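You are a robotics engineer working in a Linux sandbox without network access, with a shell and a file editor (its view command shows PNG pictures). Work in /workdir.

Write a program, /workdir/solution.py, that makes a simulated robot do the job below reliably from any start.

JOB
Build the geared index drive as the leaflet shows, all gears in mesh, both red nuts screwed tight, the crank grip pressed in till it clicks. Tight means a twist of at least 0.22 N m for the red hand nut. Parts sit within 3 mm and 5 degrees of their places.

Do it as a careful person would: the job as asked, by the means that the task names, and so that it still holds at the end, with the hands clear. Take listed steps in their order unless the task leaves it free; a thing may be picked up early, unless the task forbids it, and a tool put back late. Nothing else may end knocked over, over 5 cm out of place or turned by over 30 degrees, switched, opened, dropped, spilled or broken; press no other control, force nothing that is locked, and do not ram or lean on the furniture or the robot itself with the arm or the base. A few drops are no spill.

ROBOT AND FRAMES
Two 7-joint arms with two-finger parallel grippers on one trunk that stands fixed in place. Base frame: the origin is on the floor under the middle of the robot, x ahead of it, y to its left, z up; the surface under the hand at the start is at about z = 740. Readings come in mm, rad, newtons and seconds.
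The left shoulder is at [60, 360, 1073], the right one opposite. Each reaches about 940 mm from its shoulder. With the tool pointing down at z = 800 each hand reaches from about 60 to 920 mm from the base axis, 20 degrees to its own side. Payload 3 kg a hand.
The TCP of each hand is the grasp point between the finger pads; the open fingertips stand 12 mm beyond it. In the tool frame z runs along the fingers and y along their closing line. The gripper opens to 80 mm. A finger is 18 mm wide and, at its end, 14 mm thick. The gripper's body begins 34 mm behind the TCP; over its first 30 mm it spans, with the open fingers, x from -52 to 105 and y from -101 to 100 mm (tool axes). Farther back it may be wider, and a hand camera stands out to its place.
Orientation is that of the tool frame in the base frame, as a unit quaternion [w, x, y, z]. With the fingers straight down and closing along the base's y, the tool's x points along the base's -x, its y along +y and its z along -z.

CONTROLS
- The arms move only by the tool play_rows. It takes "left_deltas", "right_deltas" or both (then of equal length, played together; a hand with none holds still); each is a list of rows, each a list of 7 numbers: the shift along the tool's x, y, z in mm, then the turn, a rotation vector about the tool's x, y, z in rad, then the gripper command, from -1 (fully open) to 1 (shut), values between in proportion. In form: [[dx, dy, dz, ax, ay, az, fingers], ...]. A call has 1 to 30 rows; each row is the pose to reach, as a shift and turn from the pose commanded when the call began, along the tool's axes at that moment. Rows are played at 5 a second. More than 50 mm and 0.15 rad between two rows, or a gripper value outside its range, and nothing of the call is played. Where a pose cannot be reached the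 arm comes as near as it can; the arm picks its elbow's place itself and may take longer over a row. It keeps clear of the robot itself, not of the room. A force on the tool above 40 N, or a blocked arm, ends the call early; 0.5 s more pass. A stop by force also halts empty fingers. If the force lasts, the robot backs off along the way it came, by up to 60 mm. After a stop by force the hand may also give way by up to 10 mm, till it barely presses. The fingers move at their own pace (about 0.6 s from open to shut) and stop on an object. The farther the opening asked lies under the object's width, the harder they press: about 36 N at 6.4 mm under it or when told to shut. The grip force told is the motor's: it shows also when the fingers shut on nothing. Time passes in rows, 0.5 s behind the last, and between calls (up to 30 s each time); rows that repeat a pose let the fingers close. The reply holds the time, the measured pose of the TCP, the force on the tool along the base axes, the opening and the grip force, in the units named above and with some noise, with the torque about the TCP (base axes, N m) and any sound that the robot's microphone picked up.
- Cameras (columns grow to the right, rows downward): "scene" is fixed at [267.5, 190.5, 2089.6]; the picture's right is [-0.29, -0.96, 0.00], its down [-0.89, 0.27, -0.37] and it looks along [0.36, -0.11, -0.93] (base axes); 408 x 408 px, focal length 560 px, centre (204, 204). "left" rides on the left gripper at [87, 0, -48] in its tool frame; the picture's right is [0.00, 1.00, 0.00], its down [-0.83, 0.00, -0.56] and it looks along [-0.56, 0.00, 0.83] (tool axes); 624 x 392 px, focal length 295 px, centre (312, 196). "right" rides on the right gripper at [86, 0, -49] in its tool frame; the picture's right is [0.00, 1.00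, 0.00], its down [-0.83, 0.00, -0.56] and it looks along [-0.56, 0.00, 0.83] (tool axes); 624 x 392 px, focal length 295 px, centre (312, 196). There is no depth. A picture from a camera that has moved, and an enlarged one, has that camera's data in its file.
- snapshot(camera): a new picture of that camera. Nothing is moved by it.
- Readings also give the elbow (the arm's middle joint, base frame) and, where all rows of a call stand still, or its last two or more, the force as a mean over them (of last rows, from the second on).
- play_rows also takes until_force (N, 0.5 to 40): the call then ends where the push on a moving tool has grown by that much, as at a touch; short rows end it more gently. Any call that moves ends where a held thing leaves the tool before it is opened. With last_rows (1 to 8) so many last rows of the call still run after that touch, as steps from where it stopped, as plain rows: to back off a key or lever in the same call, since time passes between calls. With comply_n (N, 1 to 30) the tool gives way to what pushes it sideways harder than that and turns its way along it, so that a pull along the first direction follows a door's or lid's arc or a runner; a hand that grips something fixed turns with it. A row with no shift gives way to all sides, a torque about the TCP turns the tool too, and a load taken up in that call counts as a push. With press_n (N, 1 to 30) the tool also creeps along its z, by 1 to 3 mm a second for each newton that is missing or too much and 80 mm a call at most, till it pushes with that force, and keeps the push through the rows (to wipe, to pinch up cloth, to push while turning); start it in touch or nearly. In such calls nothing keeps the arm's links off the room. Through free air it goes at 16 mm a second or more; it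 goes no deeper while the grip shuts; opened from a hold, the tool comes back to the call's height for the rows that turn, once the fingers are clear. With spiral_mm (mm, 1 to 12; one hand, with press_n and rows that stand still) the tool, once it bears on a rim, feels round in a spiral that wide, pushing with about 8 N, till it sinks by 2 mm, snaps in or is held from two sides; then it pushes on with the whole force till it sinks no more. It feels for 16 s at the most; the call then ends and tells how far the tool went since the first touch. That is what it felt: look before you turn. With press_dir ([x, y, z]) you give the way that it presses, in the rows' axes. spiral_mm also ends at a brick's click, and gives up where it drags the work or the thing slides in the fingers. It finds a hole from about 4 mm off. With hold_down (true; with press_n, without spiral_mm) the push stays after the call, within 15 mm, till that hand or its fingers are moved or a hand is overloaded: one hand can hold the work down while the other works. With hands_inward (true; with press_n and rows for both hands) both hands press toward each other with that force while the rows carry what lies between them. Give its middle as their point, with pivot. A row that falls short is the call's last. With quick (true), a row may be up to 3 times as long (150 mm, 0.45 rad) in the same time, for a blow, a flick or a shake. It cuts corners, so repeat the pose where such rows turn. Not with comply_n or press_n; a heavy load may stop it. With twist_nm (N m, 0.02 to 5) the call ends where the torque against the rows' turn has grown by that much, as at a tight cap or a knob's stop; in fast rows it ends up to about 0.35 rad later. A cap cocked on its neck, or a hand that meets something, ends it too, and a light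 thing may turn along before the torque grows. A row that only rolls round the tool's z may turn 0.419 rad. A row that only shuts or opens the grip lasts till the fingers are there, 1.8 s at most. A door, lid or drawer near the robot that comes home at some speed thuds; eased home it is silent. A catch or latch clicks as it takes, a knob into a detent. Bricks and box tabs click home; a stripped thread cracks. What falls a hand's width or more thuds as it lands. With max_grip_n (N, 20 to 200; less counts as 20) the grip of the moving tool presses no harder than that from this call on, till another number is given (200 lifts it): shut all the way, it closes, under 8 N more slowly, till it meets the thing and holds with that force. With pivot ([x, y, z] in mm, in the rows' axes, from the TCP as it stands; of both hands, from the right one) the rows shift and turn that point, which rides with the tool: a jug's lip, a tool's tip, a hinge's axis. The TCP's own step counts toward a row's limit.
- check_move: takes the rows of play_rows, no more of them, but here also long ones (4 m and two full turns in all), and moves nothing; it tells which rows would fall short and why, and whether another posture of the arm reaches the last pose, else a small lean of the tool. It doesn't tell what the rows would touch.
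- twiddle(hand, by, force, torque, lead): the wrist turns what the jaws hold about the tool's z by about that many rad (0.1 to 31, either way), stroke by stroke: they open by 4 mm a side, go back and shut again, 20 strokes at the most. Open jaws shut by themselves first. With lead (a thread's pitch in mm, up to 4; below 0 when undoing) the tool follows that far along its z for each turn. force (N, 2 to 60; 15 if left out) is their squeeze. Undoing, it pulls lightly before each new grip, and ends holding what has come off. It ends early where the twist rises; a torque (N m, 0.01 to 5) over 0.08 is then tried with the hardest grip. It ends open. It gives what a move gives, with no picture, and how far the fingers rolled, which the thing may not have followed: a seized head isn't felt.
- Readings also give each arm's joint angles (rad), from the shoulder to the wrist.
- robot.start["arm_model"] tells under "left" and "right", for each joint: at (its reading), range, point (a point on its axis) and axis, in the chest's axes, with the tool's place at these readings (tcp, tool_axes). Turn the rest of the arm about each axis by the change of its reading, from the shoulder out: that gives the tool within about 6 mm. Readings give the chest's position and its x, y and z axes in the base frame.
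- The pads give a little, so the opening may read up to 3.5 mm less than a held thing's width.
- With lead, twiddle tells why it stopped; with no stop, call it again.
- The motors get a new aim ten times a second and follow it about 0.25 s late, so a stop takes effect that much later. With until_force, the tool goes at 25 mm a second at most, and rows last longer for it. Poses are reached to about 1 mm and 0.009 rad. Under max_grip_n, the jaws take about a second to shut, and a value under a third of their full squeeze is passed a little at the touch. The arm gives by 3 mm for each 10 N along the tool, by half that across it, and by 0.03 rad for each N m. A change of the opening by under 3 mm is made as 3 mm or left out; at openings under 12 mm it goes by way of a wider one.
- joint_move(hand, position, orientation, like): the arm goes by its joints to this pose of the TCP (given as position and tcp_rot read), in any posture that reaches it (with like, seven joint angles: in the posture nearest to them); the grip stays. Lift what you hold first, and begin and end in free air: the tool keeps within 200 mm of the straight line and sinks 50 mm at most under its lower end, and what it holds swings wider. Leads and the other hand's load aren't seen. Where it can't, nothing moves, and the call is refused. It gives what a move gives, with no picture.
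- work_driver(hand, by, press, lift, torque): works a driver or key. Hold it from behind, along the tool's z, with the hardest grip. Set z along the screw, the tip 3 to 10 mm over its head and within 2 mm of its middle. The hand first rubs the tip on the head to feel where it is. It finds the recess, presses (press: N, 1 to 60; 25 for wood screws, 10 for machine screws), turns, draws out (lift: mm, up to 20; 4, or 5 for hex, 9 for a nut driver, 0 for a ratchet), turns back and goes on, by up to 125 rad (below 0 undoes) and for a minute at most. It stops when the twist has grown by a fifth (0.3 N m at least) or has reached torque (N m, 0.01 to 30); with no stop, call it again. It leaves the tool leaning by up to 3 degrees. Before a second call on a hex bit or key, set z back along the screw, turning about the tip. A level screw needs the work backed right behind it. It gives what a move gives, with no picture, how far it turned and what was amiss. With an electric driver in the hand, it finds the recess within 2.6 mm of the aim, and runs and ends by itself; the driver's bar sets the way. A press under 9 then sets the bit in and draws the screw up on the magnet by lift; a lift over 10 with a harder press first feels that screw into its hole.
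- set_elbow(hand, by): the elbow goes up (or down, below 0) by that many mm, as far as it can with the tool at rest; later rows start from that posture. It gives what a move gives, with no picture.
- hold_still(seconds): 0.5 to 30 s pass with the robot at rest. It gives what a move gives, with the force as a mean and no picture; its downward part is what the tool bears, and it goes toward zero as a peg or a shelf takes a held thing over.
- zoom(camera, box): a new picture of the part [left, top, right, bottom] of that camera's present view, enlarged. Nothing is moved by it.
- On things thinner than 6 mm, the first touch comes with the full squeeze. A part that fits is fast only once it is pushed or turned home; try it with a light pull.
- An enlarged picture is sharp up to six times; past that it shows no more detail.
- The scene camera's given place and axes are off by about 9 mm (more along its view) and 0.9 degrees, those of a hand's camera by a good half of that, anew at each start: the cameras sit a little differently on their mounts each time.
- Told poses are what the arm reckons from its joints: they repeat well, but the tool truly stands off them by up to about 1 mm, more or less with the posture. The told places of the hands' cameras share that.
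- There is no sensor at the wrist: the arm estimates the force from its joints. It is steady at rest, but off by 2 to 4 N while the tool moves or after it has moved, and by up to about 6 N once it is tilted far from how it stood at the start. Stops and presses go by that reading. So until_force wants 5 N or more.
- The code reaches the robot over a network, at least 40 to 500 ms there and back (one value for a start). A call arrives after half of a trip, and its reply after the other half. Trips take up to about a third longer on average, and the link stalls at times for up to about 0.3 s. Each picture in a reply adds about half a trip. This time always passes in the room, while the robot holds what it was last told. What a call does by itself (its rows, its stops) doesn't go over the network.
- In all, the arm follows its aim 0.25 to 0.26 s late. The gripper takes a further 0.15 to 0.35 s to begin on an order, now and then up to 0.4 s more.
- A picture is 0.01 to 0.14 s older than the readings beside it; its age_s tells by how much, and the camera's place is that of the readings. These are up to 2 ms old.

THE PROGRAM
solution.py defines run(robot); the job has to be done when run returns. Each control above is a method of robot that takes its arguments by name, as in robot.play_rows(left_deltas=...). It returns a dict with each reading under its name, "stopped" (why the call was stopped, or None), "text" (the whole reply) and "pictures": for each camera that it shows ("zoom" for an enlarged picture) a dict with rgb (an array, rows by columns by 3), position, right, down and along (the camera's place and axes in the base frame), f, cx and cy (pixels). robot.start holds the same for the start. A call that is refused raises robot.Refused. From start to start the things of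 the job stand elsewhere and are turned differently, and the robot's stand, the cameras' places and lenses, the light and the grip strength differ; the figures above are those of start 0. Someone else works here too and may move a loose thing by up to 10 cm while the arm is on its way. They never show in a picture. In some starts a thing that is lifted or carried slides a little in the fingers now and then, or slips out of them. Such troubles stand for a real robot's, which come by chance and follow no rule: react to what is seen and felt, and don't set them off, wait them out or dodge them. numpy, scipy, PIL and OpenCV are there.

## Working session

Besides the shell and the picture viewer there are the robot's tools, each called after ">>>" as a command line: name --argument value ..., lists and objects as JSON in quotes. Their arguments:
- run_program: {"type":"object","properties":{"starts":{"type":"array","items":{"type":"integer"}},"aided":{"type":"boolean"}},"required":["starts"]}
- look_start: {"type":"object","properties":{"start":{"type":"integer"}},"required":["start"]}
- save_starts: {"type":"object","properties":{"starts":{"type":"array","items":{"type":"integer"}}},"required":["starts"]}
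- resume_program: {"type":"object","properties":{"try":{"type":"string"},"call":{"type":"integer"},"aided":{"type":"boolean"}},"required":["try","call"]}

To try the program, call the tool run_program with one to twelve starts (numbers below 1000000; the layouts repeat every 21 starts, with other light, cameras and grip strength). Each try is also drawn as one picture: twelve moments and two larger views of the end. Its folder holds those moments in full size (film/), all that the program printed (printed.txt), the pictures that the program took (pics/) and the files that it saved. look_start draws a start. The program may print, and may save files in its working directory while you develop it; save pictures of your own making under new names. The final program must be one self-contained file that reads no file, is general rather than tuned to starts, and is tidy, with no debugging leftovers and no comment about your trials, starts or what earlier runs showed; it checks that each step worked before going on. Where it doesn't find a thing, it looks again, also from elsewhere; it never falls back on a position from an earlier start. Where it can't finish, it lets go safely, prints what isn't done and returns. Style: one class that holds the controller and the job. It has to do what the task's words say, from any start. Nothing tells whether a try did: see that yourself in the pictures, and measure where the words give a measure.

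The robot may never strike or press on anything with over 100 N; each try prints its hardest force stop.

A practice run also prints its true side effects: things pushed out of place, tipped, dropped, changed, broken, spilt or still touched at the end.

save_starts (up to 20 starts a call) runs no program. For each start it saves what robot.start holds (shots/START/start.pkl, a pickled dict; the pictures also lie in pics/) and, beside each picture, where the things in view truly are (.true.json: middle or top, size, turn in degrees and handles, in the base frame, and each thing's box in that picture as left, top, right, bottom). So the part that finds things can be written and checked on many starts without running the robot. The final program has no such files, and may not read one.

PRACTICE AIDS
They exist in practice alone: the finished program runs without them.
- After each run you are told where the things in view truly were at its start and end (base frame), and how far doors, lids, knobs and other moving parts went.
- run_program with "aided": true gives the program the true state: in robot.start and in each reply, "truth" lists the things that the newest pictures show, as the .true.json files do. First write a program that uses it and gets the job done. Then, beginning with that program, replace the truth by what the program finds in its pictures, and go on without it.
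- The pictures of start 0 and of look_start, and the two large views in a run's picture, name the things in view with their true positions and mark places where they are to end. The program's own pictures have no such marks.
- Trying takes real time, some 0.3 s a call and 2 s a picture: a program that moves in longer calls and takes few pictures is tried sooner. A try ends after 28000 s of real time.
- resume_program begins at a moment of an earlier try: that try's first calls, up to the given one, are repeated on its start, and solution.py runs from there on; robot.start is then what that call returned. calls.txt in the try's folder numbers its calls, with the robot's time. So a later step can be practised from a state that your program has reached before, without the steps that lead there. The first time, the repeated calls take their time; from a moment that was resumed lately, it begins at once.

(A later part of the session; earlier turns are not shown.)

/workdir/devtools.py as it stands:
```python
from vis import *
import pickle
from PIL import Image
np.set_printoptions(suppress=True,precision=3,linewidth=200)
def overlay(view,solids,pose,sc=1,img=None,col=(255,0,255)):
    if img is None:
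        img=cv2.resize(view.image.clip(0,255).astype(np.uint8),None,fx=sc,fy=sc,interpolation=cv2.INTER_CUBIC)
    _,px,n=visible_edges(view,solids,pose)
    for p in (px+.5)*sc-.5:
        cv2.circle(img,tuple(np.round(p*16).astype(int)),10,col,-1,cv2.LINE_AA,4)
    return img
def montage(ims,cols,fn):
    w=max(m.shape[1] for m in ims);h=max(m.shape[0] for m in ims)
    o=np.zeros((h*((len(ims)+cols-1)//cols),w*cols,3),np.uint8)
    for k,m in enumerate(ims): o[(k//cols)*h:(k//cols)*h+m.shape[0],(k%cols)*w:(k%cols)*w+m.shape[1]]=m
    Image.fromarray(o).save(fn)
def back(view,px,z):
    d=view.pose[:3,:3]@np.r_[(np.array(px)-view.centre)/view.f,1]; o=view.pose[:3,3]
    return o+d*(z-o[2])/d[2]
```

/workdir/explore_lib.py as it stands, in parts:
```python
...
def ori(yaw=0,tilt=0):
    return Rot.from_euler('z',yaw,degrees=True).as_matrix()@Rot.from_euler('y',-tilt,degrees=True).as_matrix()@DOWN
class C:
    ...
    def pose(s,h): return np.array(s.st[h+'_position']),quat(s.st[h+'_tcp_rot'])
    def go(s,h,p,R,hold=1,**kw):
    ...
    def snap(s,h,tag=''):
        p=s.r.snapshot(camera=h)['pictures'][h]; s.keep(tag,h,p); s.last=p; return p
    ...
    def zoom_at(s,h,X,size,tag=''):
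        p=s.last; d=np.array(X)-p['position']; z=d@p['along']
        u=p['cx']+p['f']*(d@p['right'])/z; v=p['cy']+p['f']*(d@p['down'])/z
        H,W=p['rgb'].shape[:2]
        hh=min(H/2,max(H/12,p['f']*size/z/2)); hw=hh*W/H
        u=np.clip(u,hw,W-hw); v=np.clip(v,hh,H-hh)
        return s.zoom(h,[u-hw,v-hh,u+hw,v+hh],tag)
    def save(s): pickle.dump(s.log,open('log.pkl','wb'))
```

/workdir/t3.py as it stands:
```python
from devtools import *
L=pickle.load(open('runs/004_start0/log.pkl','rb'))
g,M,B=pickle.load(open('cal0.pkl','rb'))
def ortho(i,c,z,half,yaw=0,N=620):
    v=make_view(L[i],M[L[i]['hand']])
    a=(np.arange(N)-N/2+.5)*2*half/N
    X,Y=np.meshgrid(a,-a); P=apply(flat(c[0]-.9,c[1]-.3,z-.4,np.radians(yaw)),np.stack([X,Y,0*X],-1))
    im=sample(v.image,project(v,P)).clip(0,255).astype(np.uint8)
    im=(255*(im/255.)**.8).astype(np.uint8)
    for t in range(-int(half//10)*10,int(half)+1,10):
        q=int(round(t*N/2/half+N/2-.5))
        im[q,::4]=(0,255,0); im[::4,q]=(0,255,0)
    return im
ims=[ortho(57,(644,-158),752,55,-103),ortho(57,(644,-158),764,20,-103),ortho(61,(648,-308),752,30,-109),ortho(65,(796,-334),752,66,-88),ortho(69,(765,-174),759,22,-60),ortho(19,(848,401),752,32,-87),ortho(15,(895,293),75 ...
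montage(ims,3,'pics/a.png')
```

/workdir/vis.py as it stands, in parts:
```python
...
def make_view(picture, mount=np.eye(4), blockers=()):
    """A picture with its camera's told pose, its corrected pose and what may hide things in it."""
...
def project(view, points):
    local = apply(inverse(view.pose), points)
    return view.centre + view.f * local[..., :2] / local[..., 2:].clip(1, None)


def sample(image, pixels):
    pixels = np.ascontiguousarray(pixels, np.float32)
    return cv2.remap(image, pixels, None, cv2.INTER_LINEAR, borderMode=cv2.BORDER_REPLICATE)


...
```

View /workdir/pics/a.png

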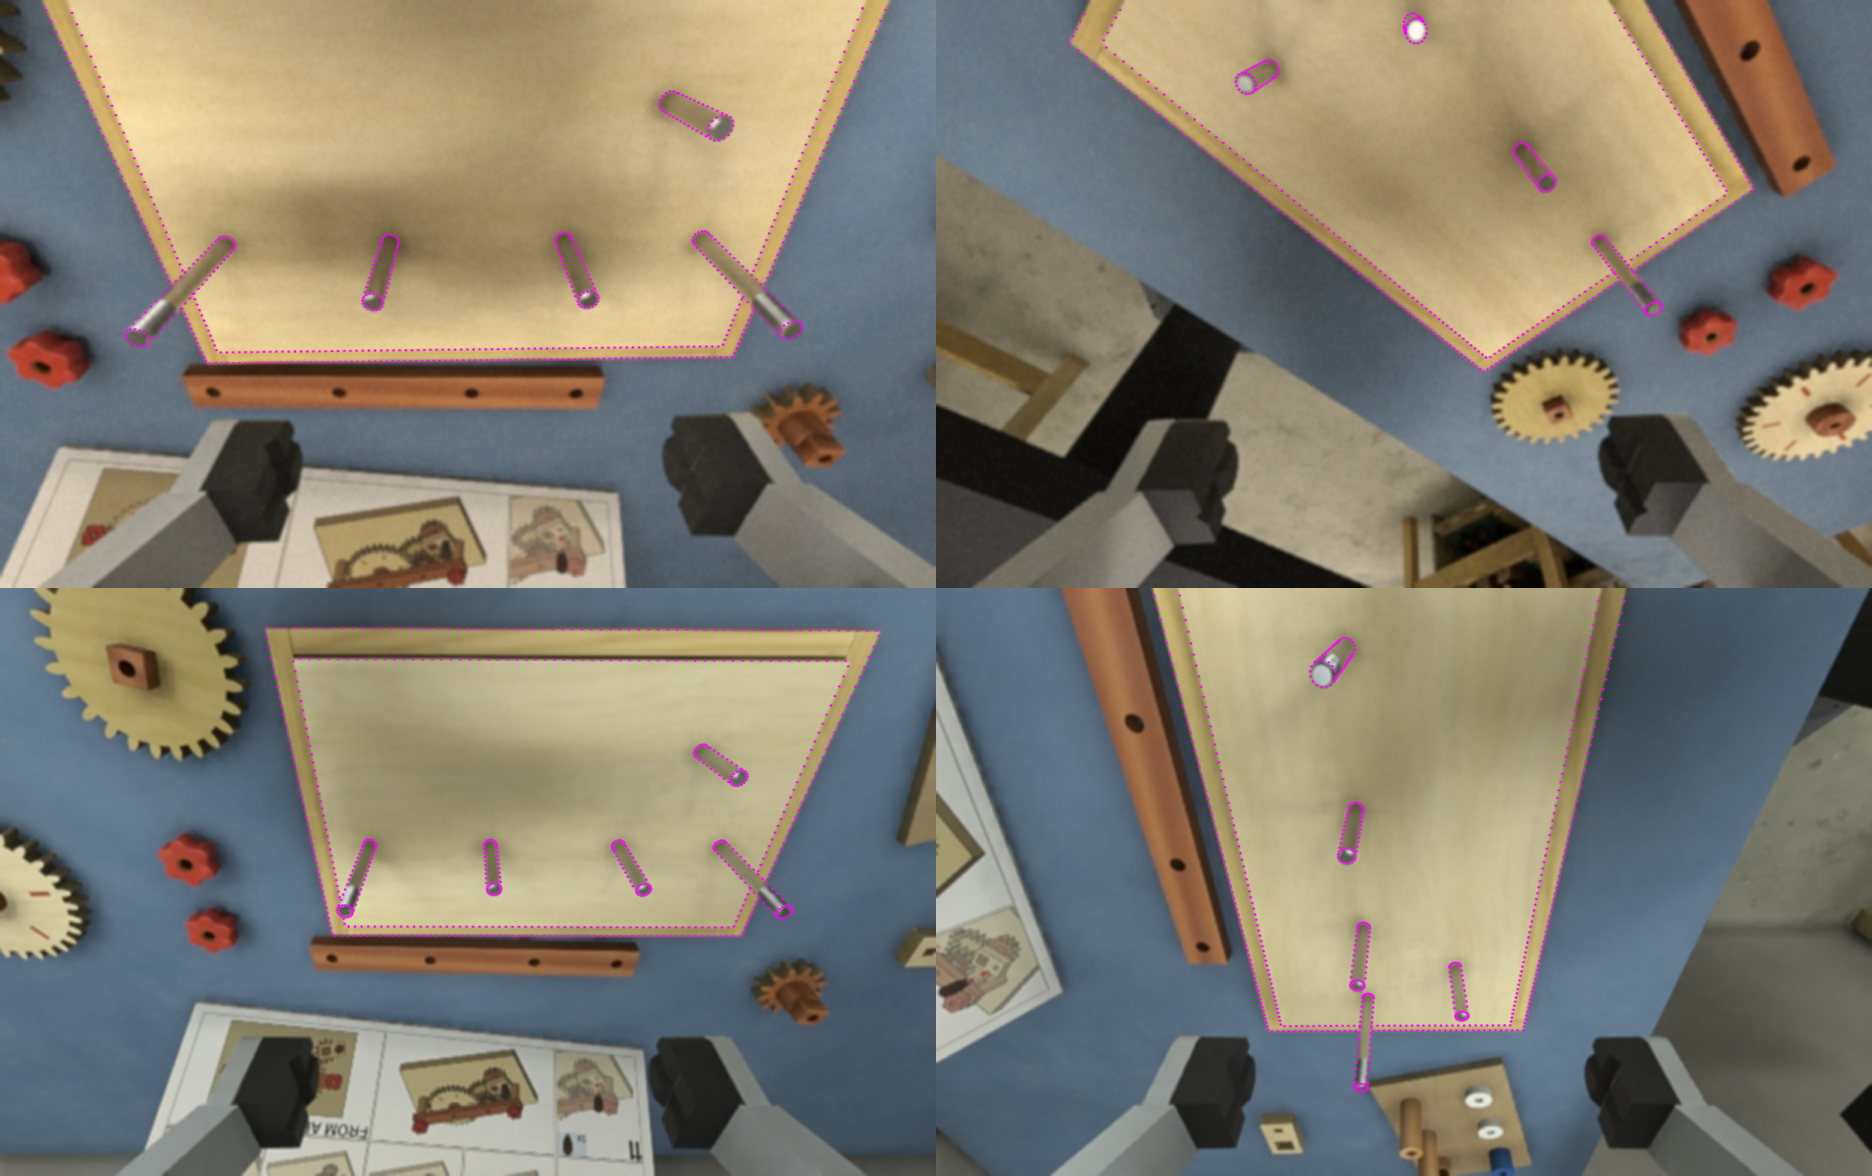

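```bash
cd /workdir; sed -i 's|q=int(round(t\*N/2/half+N/2-.5))|q=min(N-1,max(0,int(round(t*N/2/half+N/2-.5))))|' t3.py; python3 t3.py && echo ok
```

```text
ok
```

View /workdir/pics/a.png

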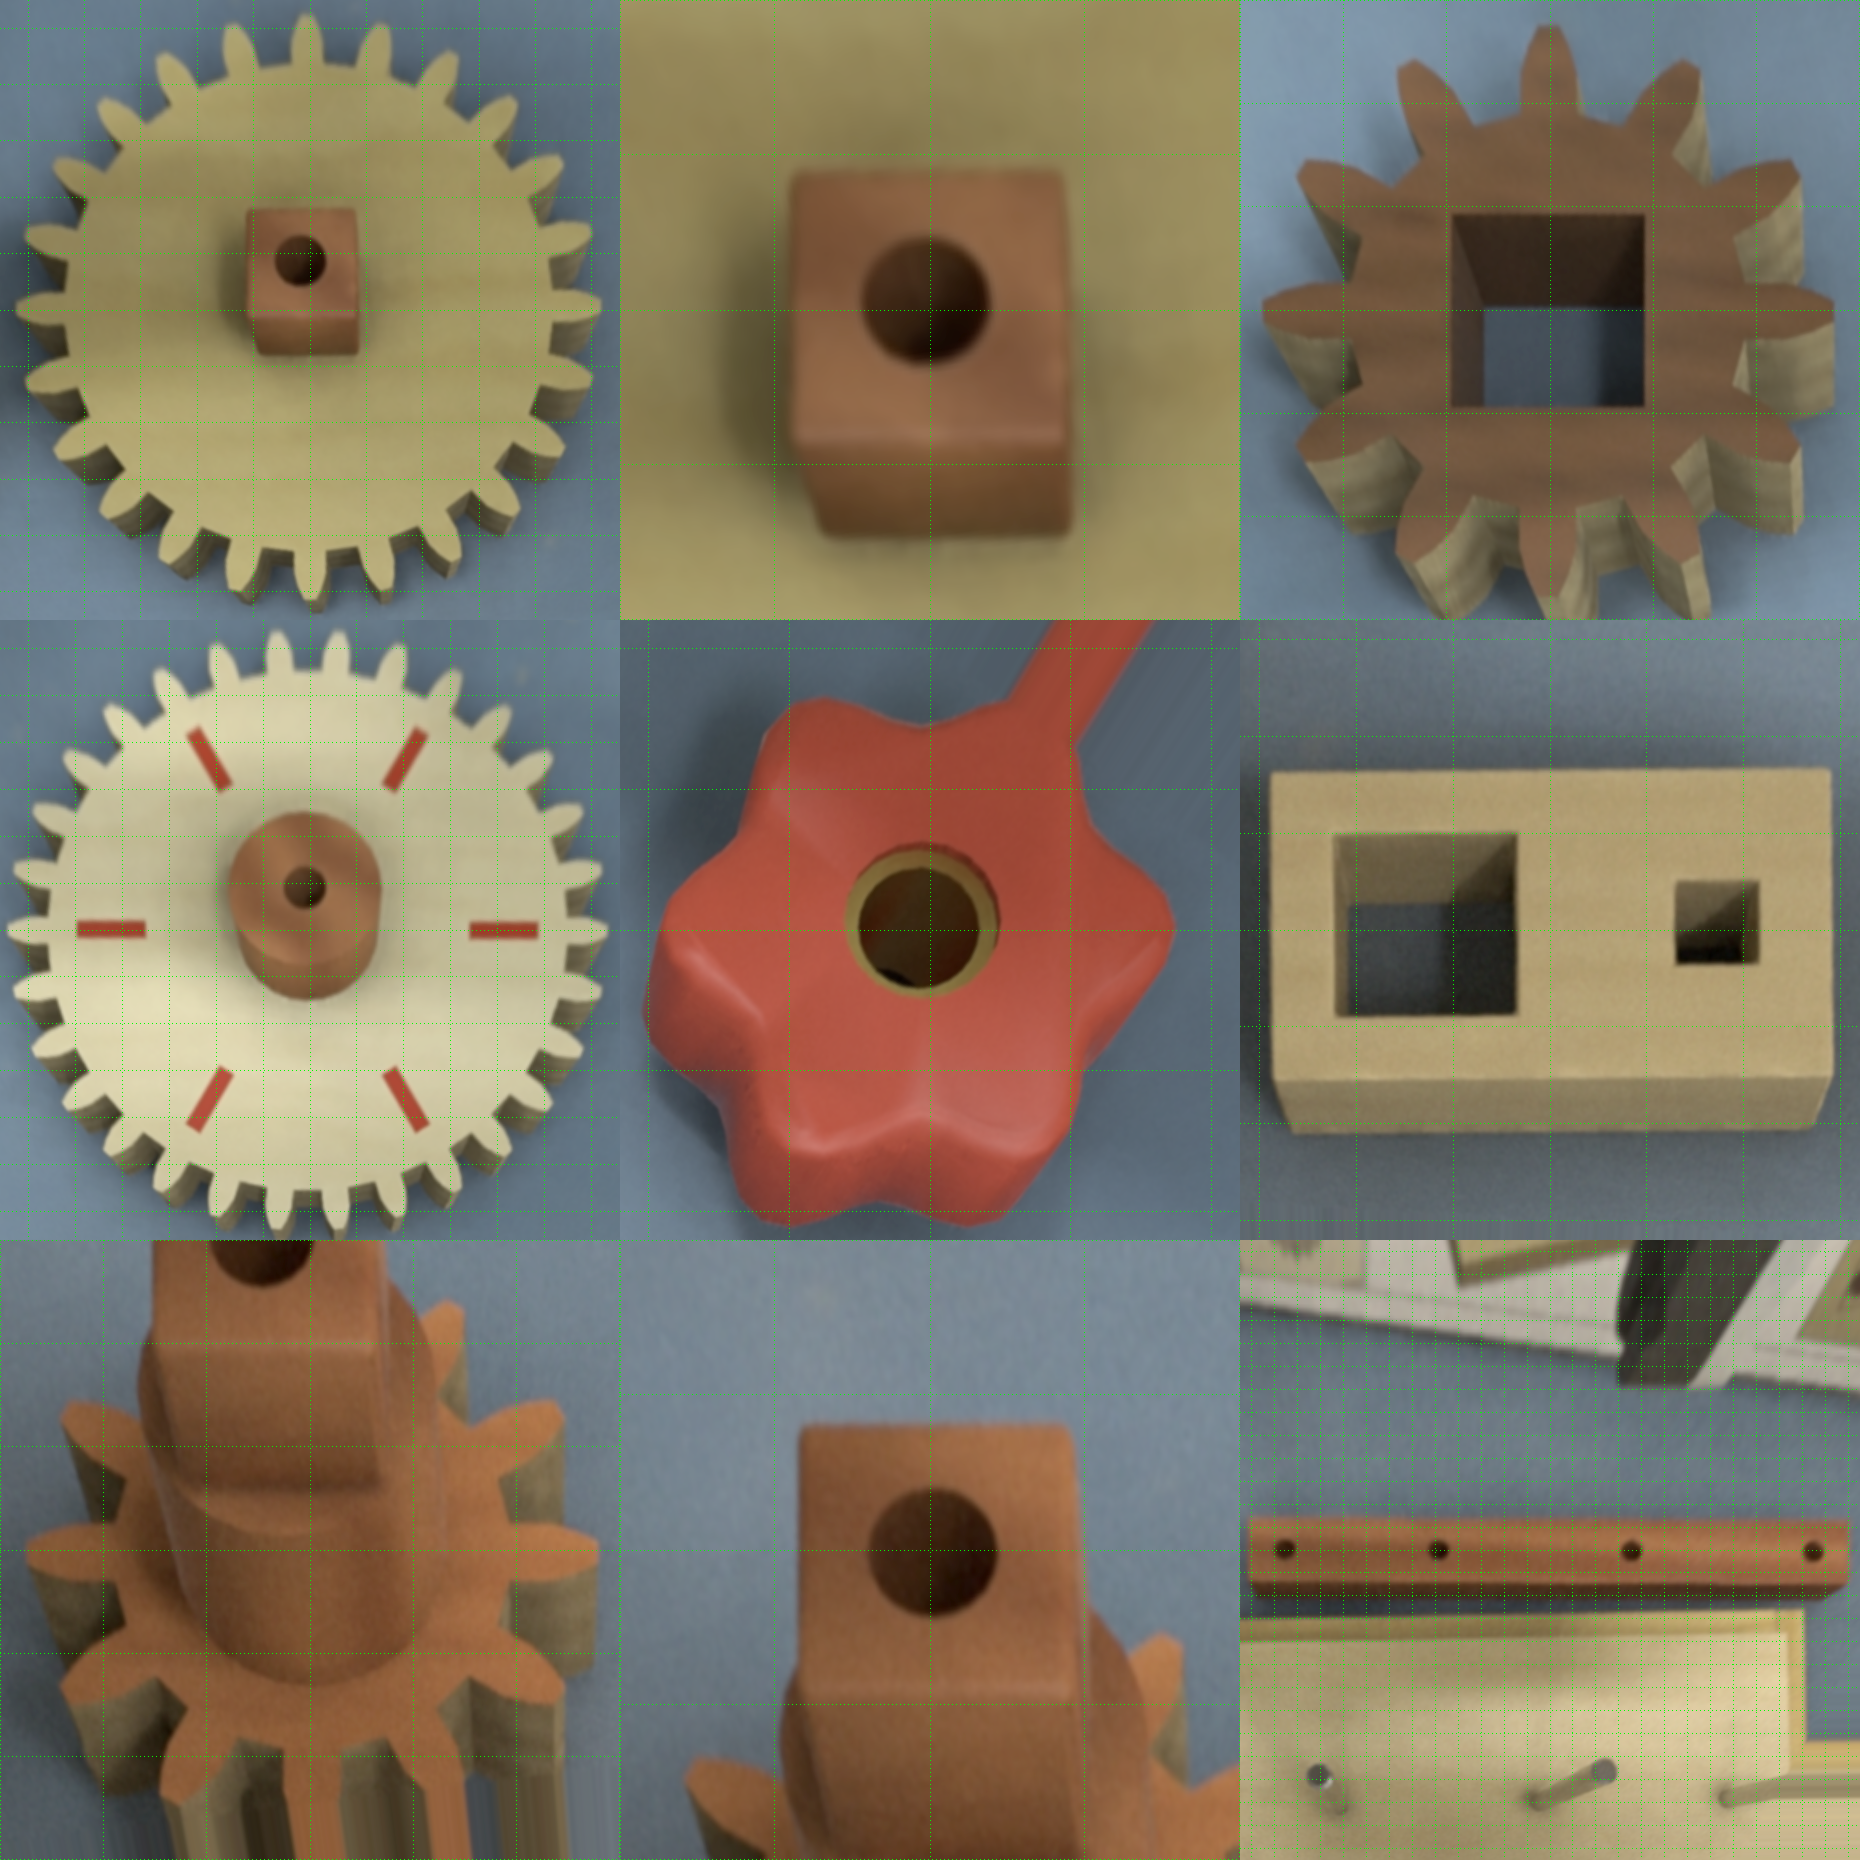

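```bash
cd /workdir
cat explore_lib.py > solution.py; cat >> solution.py <<'EOF'
def run(robot):
    c=C(robot)
    c.go('left',[620,200,1000],ori())
    c.go('right',[620,-200,1000],ori(90,0))
    c.go('right',[620,-130,1050],ori(90,56))
    for yaw in (0,-90,-180):
        c.go('left',[620,200,1000],ori(yaw)); c.snap('right','hand'); c.log[-1]['other']=c.pose('left')
        c.zoom_at('right',[620,200,1040],190,'hand'); c.log[-1]['other']=c.pose('left')
        if yaw==-90:
            c.g['left']=0.5; c.go('left',[620,200,1000],ori(yaw),hold=5)
            c.zoom_at('right',[620,200,1010],70,'hand'); c.log[-1]['other']=c.pose('left')
            c.g['left']=-1
    c.go('left',[620,200,1000],ori(-90))
    for g in (1,0.5,0,-0.5,-0.9):
        c.g['left']=g; r=c.go('left',[620,200,1000],ori(-90),hold=5); print(g,r['left_gripper_width'],r['left_finger_force'])
    c.go('right',[620,-260,950],ori(90,0))
    c.go('right',[680,-200,830],ori(0,0))
    c.go('right',[660,-174,800],ori(0,0))
    c.snap('right'); c.zoom_at('right',[828,-178,750],40,'nut')
    c.save()
EOF
```

```text
(no output)
```

>>> run_program --starts '[0]'

```text
start 0: the program ran to its end; ended at 43 s after 25 calls; force stops 0; side effects: none; picture: runs/005_start0/film.png
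truly, at the start (base frame, mm): short white spacer middle [655.0, 321.0, 753.0], turned -73.0 degrees; short white spacer middle [637.0, 378.0, 753.0], turned -73.0 degrees; tall blue spacer middle [620.0, 436.0, 759.0], turned -73.0 degrees; middle gear middle [644.0, -158.0, 752.0], turned -103.0 degrees; crank gear middle [895.0, 293.0, 760.0], turned -98.0 degrees; walnut pinion middle [648.0, -308.0, 746.0], turned -109.0 degrees; marked index gear middle [796.0, -334.0, 752.0], turned -88.0 degrees; beech pillar middle [717.0, 339.0, 771.0], turned -73.0 degrees; beech pillar middle [700.0, 397.0, 771.0], turned -73.0 degrees; cherry bridge middle [861.0, 22.0, 746.0], turned -91.0 degrees; crank arm middle [848.0, 401.0, 746.0], turned -87.0 degrees; red hand nut middle [765.0, -174.0, 749.0], turned -60.0 degrees; red hand nut middle [828.0, -178.0, 749.0], turned -69.0 degrees; crank grip middle [683.0, 454.0, 771.0], turned -73.0 degrees; drive base middle [730.0, 70.0, 785.0], turned -90.0 degrees; peg board middle [668.0, 390.0, 751.0], turned -73.0 degrees
truly, at the end (base frame, mm): short white spacer middle [655.0, 321.0, 753.0], turned -73.0 degrees; short white spacer middle [637.0, 378.0, 753.0], turned -73.0 degrees; tall blue spacer middle [620.0, 436.0, 759.0], turned -73.0 degrees; middle gear middle [644.0, -158.0, 752.0], turned -103.0 degrees; crank gear middle [895.0, 293.0, 760.0], turned -98.0 degrees; walnut pinion middle [648.0, -308.0, 746.0], turned -109.0 degrees; marked index gear middle [796.0, -334.0, 752.0], turned -88.0 degrees; beech pillar middle [717.0, 339.0, 771.0], turned -73.0 degrees; beech pillar middle [700.0, 397.0, 771.0], turned -73.0 degrees; cherry bridge middle [861.0, 22.0, 746.0], turned -91.0 degrees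; crank arm middle [848.0, 401.0, 746.0], turned -87.0 degrees; red hand nut middle [765.0, -174.0, 749.0], turned -60.0 degrees; red hand nut middle [828.0, -178.0, 749.0], turned -69.0 degrees; crank grip middle [683.0, 454.0, 771.0], turned -73.0 degrees; drive base middle [730.0, 70.0, 785.0], turned -90.0 degrees; peg board middle [668.0, 390.0, 751.0], turned -73.0 degrees
go left [ 620.  200. 1000.] err [ 0.2  0.  -0.4] [0.    0.002 0.   ] None 1.4 [0.195, 0.178, 0.086, 2.032, -0.019, 0.934, 0.291] [-0.5, 0.8, -0.6]
go right [ 620. -200. 1000.] err [-0.1  0.3  0. ] [-0.001  0.001  0.001] None 4.8 [0.079, 0.182, 0.208, 2.03, -0.045, 0.935, -1.262] [2.3, 0.4, -0.2]
go right [ 620. -130. 1050.] err [ 0.4 -0.7  0.3] [-0.005  0.001  0.002] None 7.1 [-0.136, 0.18, 0.323, 2.058, 1.107, 1.059, -2.054] [1.4, 0.8, -0.2]
go left [ 620.  200. 1000.] err [-0.1  0.  -0.1] [0. 0. 0.] None 8.3 [0.195, 0.178, 0.086, 2.032, -0.019, 0.934, 0.291] [-0.4, 0.5, -0.9]
go left [ 620.  200. 1000.] err [0.1 0.1 0.1] [0.001 0.001 0.001] None 12.3 [0.077, 0.182, 0.209, 2.03, -0.049, 0.935, -1.258] [1.4, 0.5, 0.8]
go left [ 620.  200. 1000.] err [ 0.2 -0.1  0.5] [0.001 0.001 0.001] None 15.5 [0.079, 0.182, 0.209, 2.03, -0.049, 0.935, -1.257] [1.4, 0.5, 0.8]
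go left [ 620.  200. 1000.] err [ 0.  -0.5  0.5] [ 0.    -0.002 -0.   ] None 19.2 [-0.047, 0.185, 0.339, 2.033, -0.077, 0.932, -2.81] [-0.8, 1.1, -0.8]
go left [ 620.  200. 1000.] err [0.  0.  0.6] [-0.003 -0.    -0.   ] None 23.3 [0.073, 0.18, 0.213, 2.033, -0.045, 0.934, -1.262] [0.6, 1.1, 0.4]
go left [ 620.  200. 1000.] err [-0.1 -0.2  0.6] [-0.003 -0.    -0.   ] None 26.2 [0.073, 0.18, 0.213, 2.033, -0.045, 0.934, -1.262] [0.6, 1.1, 0.4]
1 0.0 25.5
go left [ 620.  200. 1000.] err [-0.1 -0.2  0.6] [-0.003 -0.    -0.   ] None 28.6 [0.073, 0.18, 0.213, 2.033, -0.045, 0.934, -1.262] [0.6, 1.1, 0.4]
0.5 19.9 0.0
go left [ 620.  200. 1000.] err [-0.1 -0.2  0.6] [-0.003 -0.    -0.   ] None 30.9 [0.073, 0.18, 0.213, 2.033, -0.045, 0.934, -1.262] [0.7, 1.1, 0.4]
0 40.1 0.1
go left [ 620.  200. 1000.] err [-0.1 -0.2  0.6] [-0.003 -0.    -0.   ] None 33.1 [0.073, 0.18, 0.213, 2.033, -0.045, 0.934, -1.262] [0.7, 1.1, 0.4]
-0.5 60.0 0.0
go left [ 620.  200. 1000.] err [-0.1 -0.2  0.6] [-0.003 -0.    -0.   ] None 35.4 [0.073, 0.18, 0.213, 2.033, -0.045, 0.934, -1.262] [0.6, 1.0, 0.4]
-0.9 76.0 0.1
go right [ 620. -260.  950.] err [0.3 0.2 0.3] [0. 0. 0.] None 37.8 [0.042, 0.215, 0.138, 2.124, -0.04, 0.805, -1.367] [1.6, -0.8, -1.4]
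go right [ 680. -200.  830.] err [ 0.  -0.3 -0.4] [-0.002  0.006  0.004] None 41.1 [0.33, 0.611, -0.082, 1.855, 0.075, 0.684, 0.201] [1.2, -0.5, -0.3]
go right [ 660. -174.  800.] err [-0.4  0.1 -0.2] [0.    0.004 0.004] None 42.2 [0.37, 0.642, -0.07, 1.897, 0.077, 0.607, 0.248] [0.6, -0.1, -1.6]
```

```bash
cd /workdir; cat > t4.py <<'EOF'
from devtools import *
import glob
L=pickle.load(open(sorted(glob.glob('runs/*/log.pkl'))[-1],'rb'))
g,M,B=pickle.load(open('cal0.pkl','rb'))
def ortho(i,axis,a0,a1,z0,z1,s,off=0):
    v=make_view(L[i],M['right']); p,R=L[i]['other']
    A,Z=np.meshgrid(np.arange(a0,a1,1/s),np.arange(z0,z1,1/s))
    P=p+A[...,None]*R[:,axis]+Z[...,None]*R[:,2]+off*R[:,1-axis]
    im=sample(v.image,project(v,P)).clip(0,255).astype(np.uint8)
    for t in range(a0,a1,20 if s<6 else 10): im[::3,int((t-a0)*s)]=(255,0,0) if t==0 else (0,255,0)
    for t in range(z0,z1,20 if s<6 else 10): im[int((t-z0)*s),::3]=(255,0,0) if t==0 else (0,255,0)
    return im
montage([ortho(1,0,-100,140,-140,20,3.5),ortho(3,1,-120,120,-140,20,3.5),ortho(4,1,-50,50,-50,20,8),cv2.resize(L[-1]['rgb'],None,fx=1.3,fy=1.3)],2,'pics/a.png')
EOF
python3 t4.py
```

```text
(no output)
```

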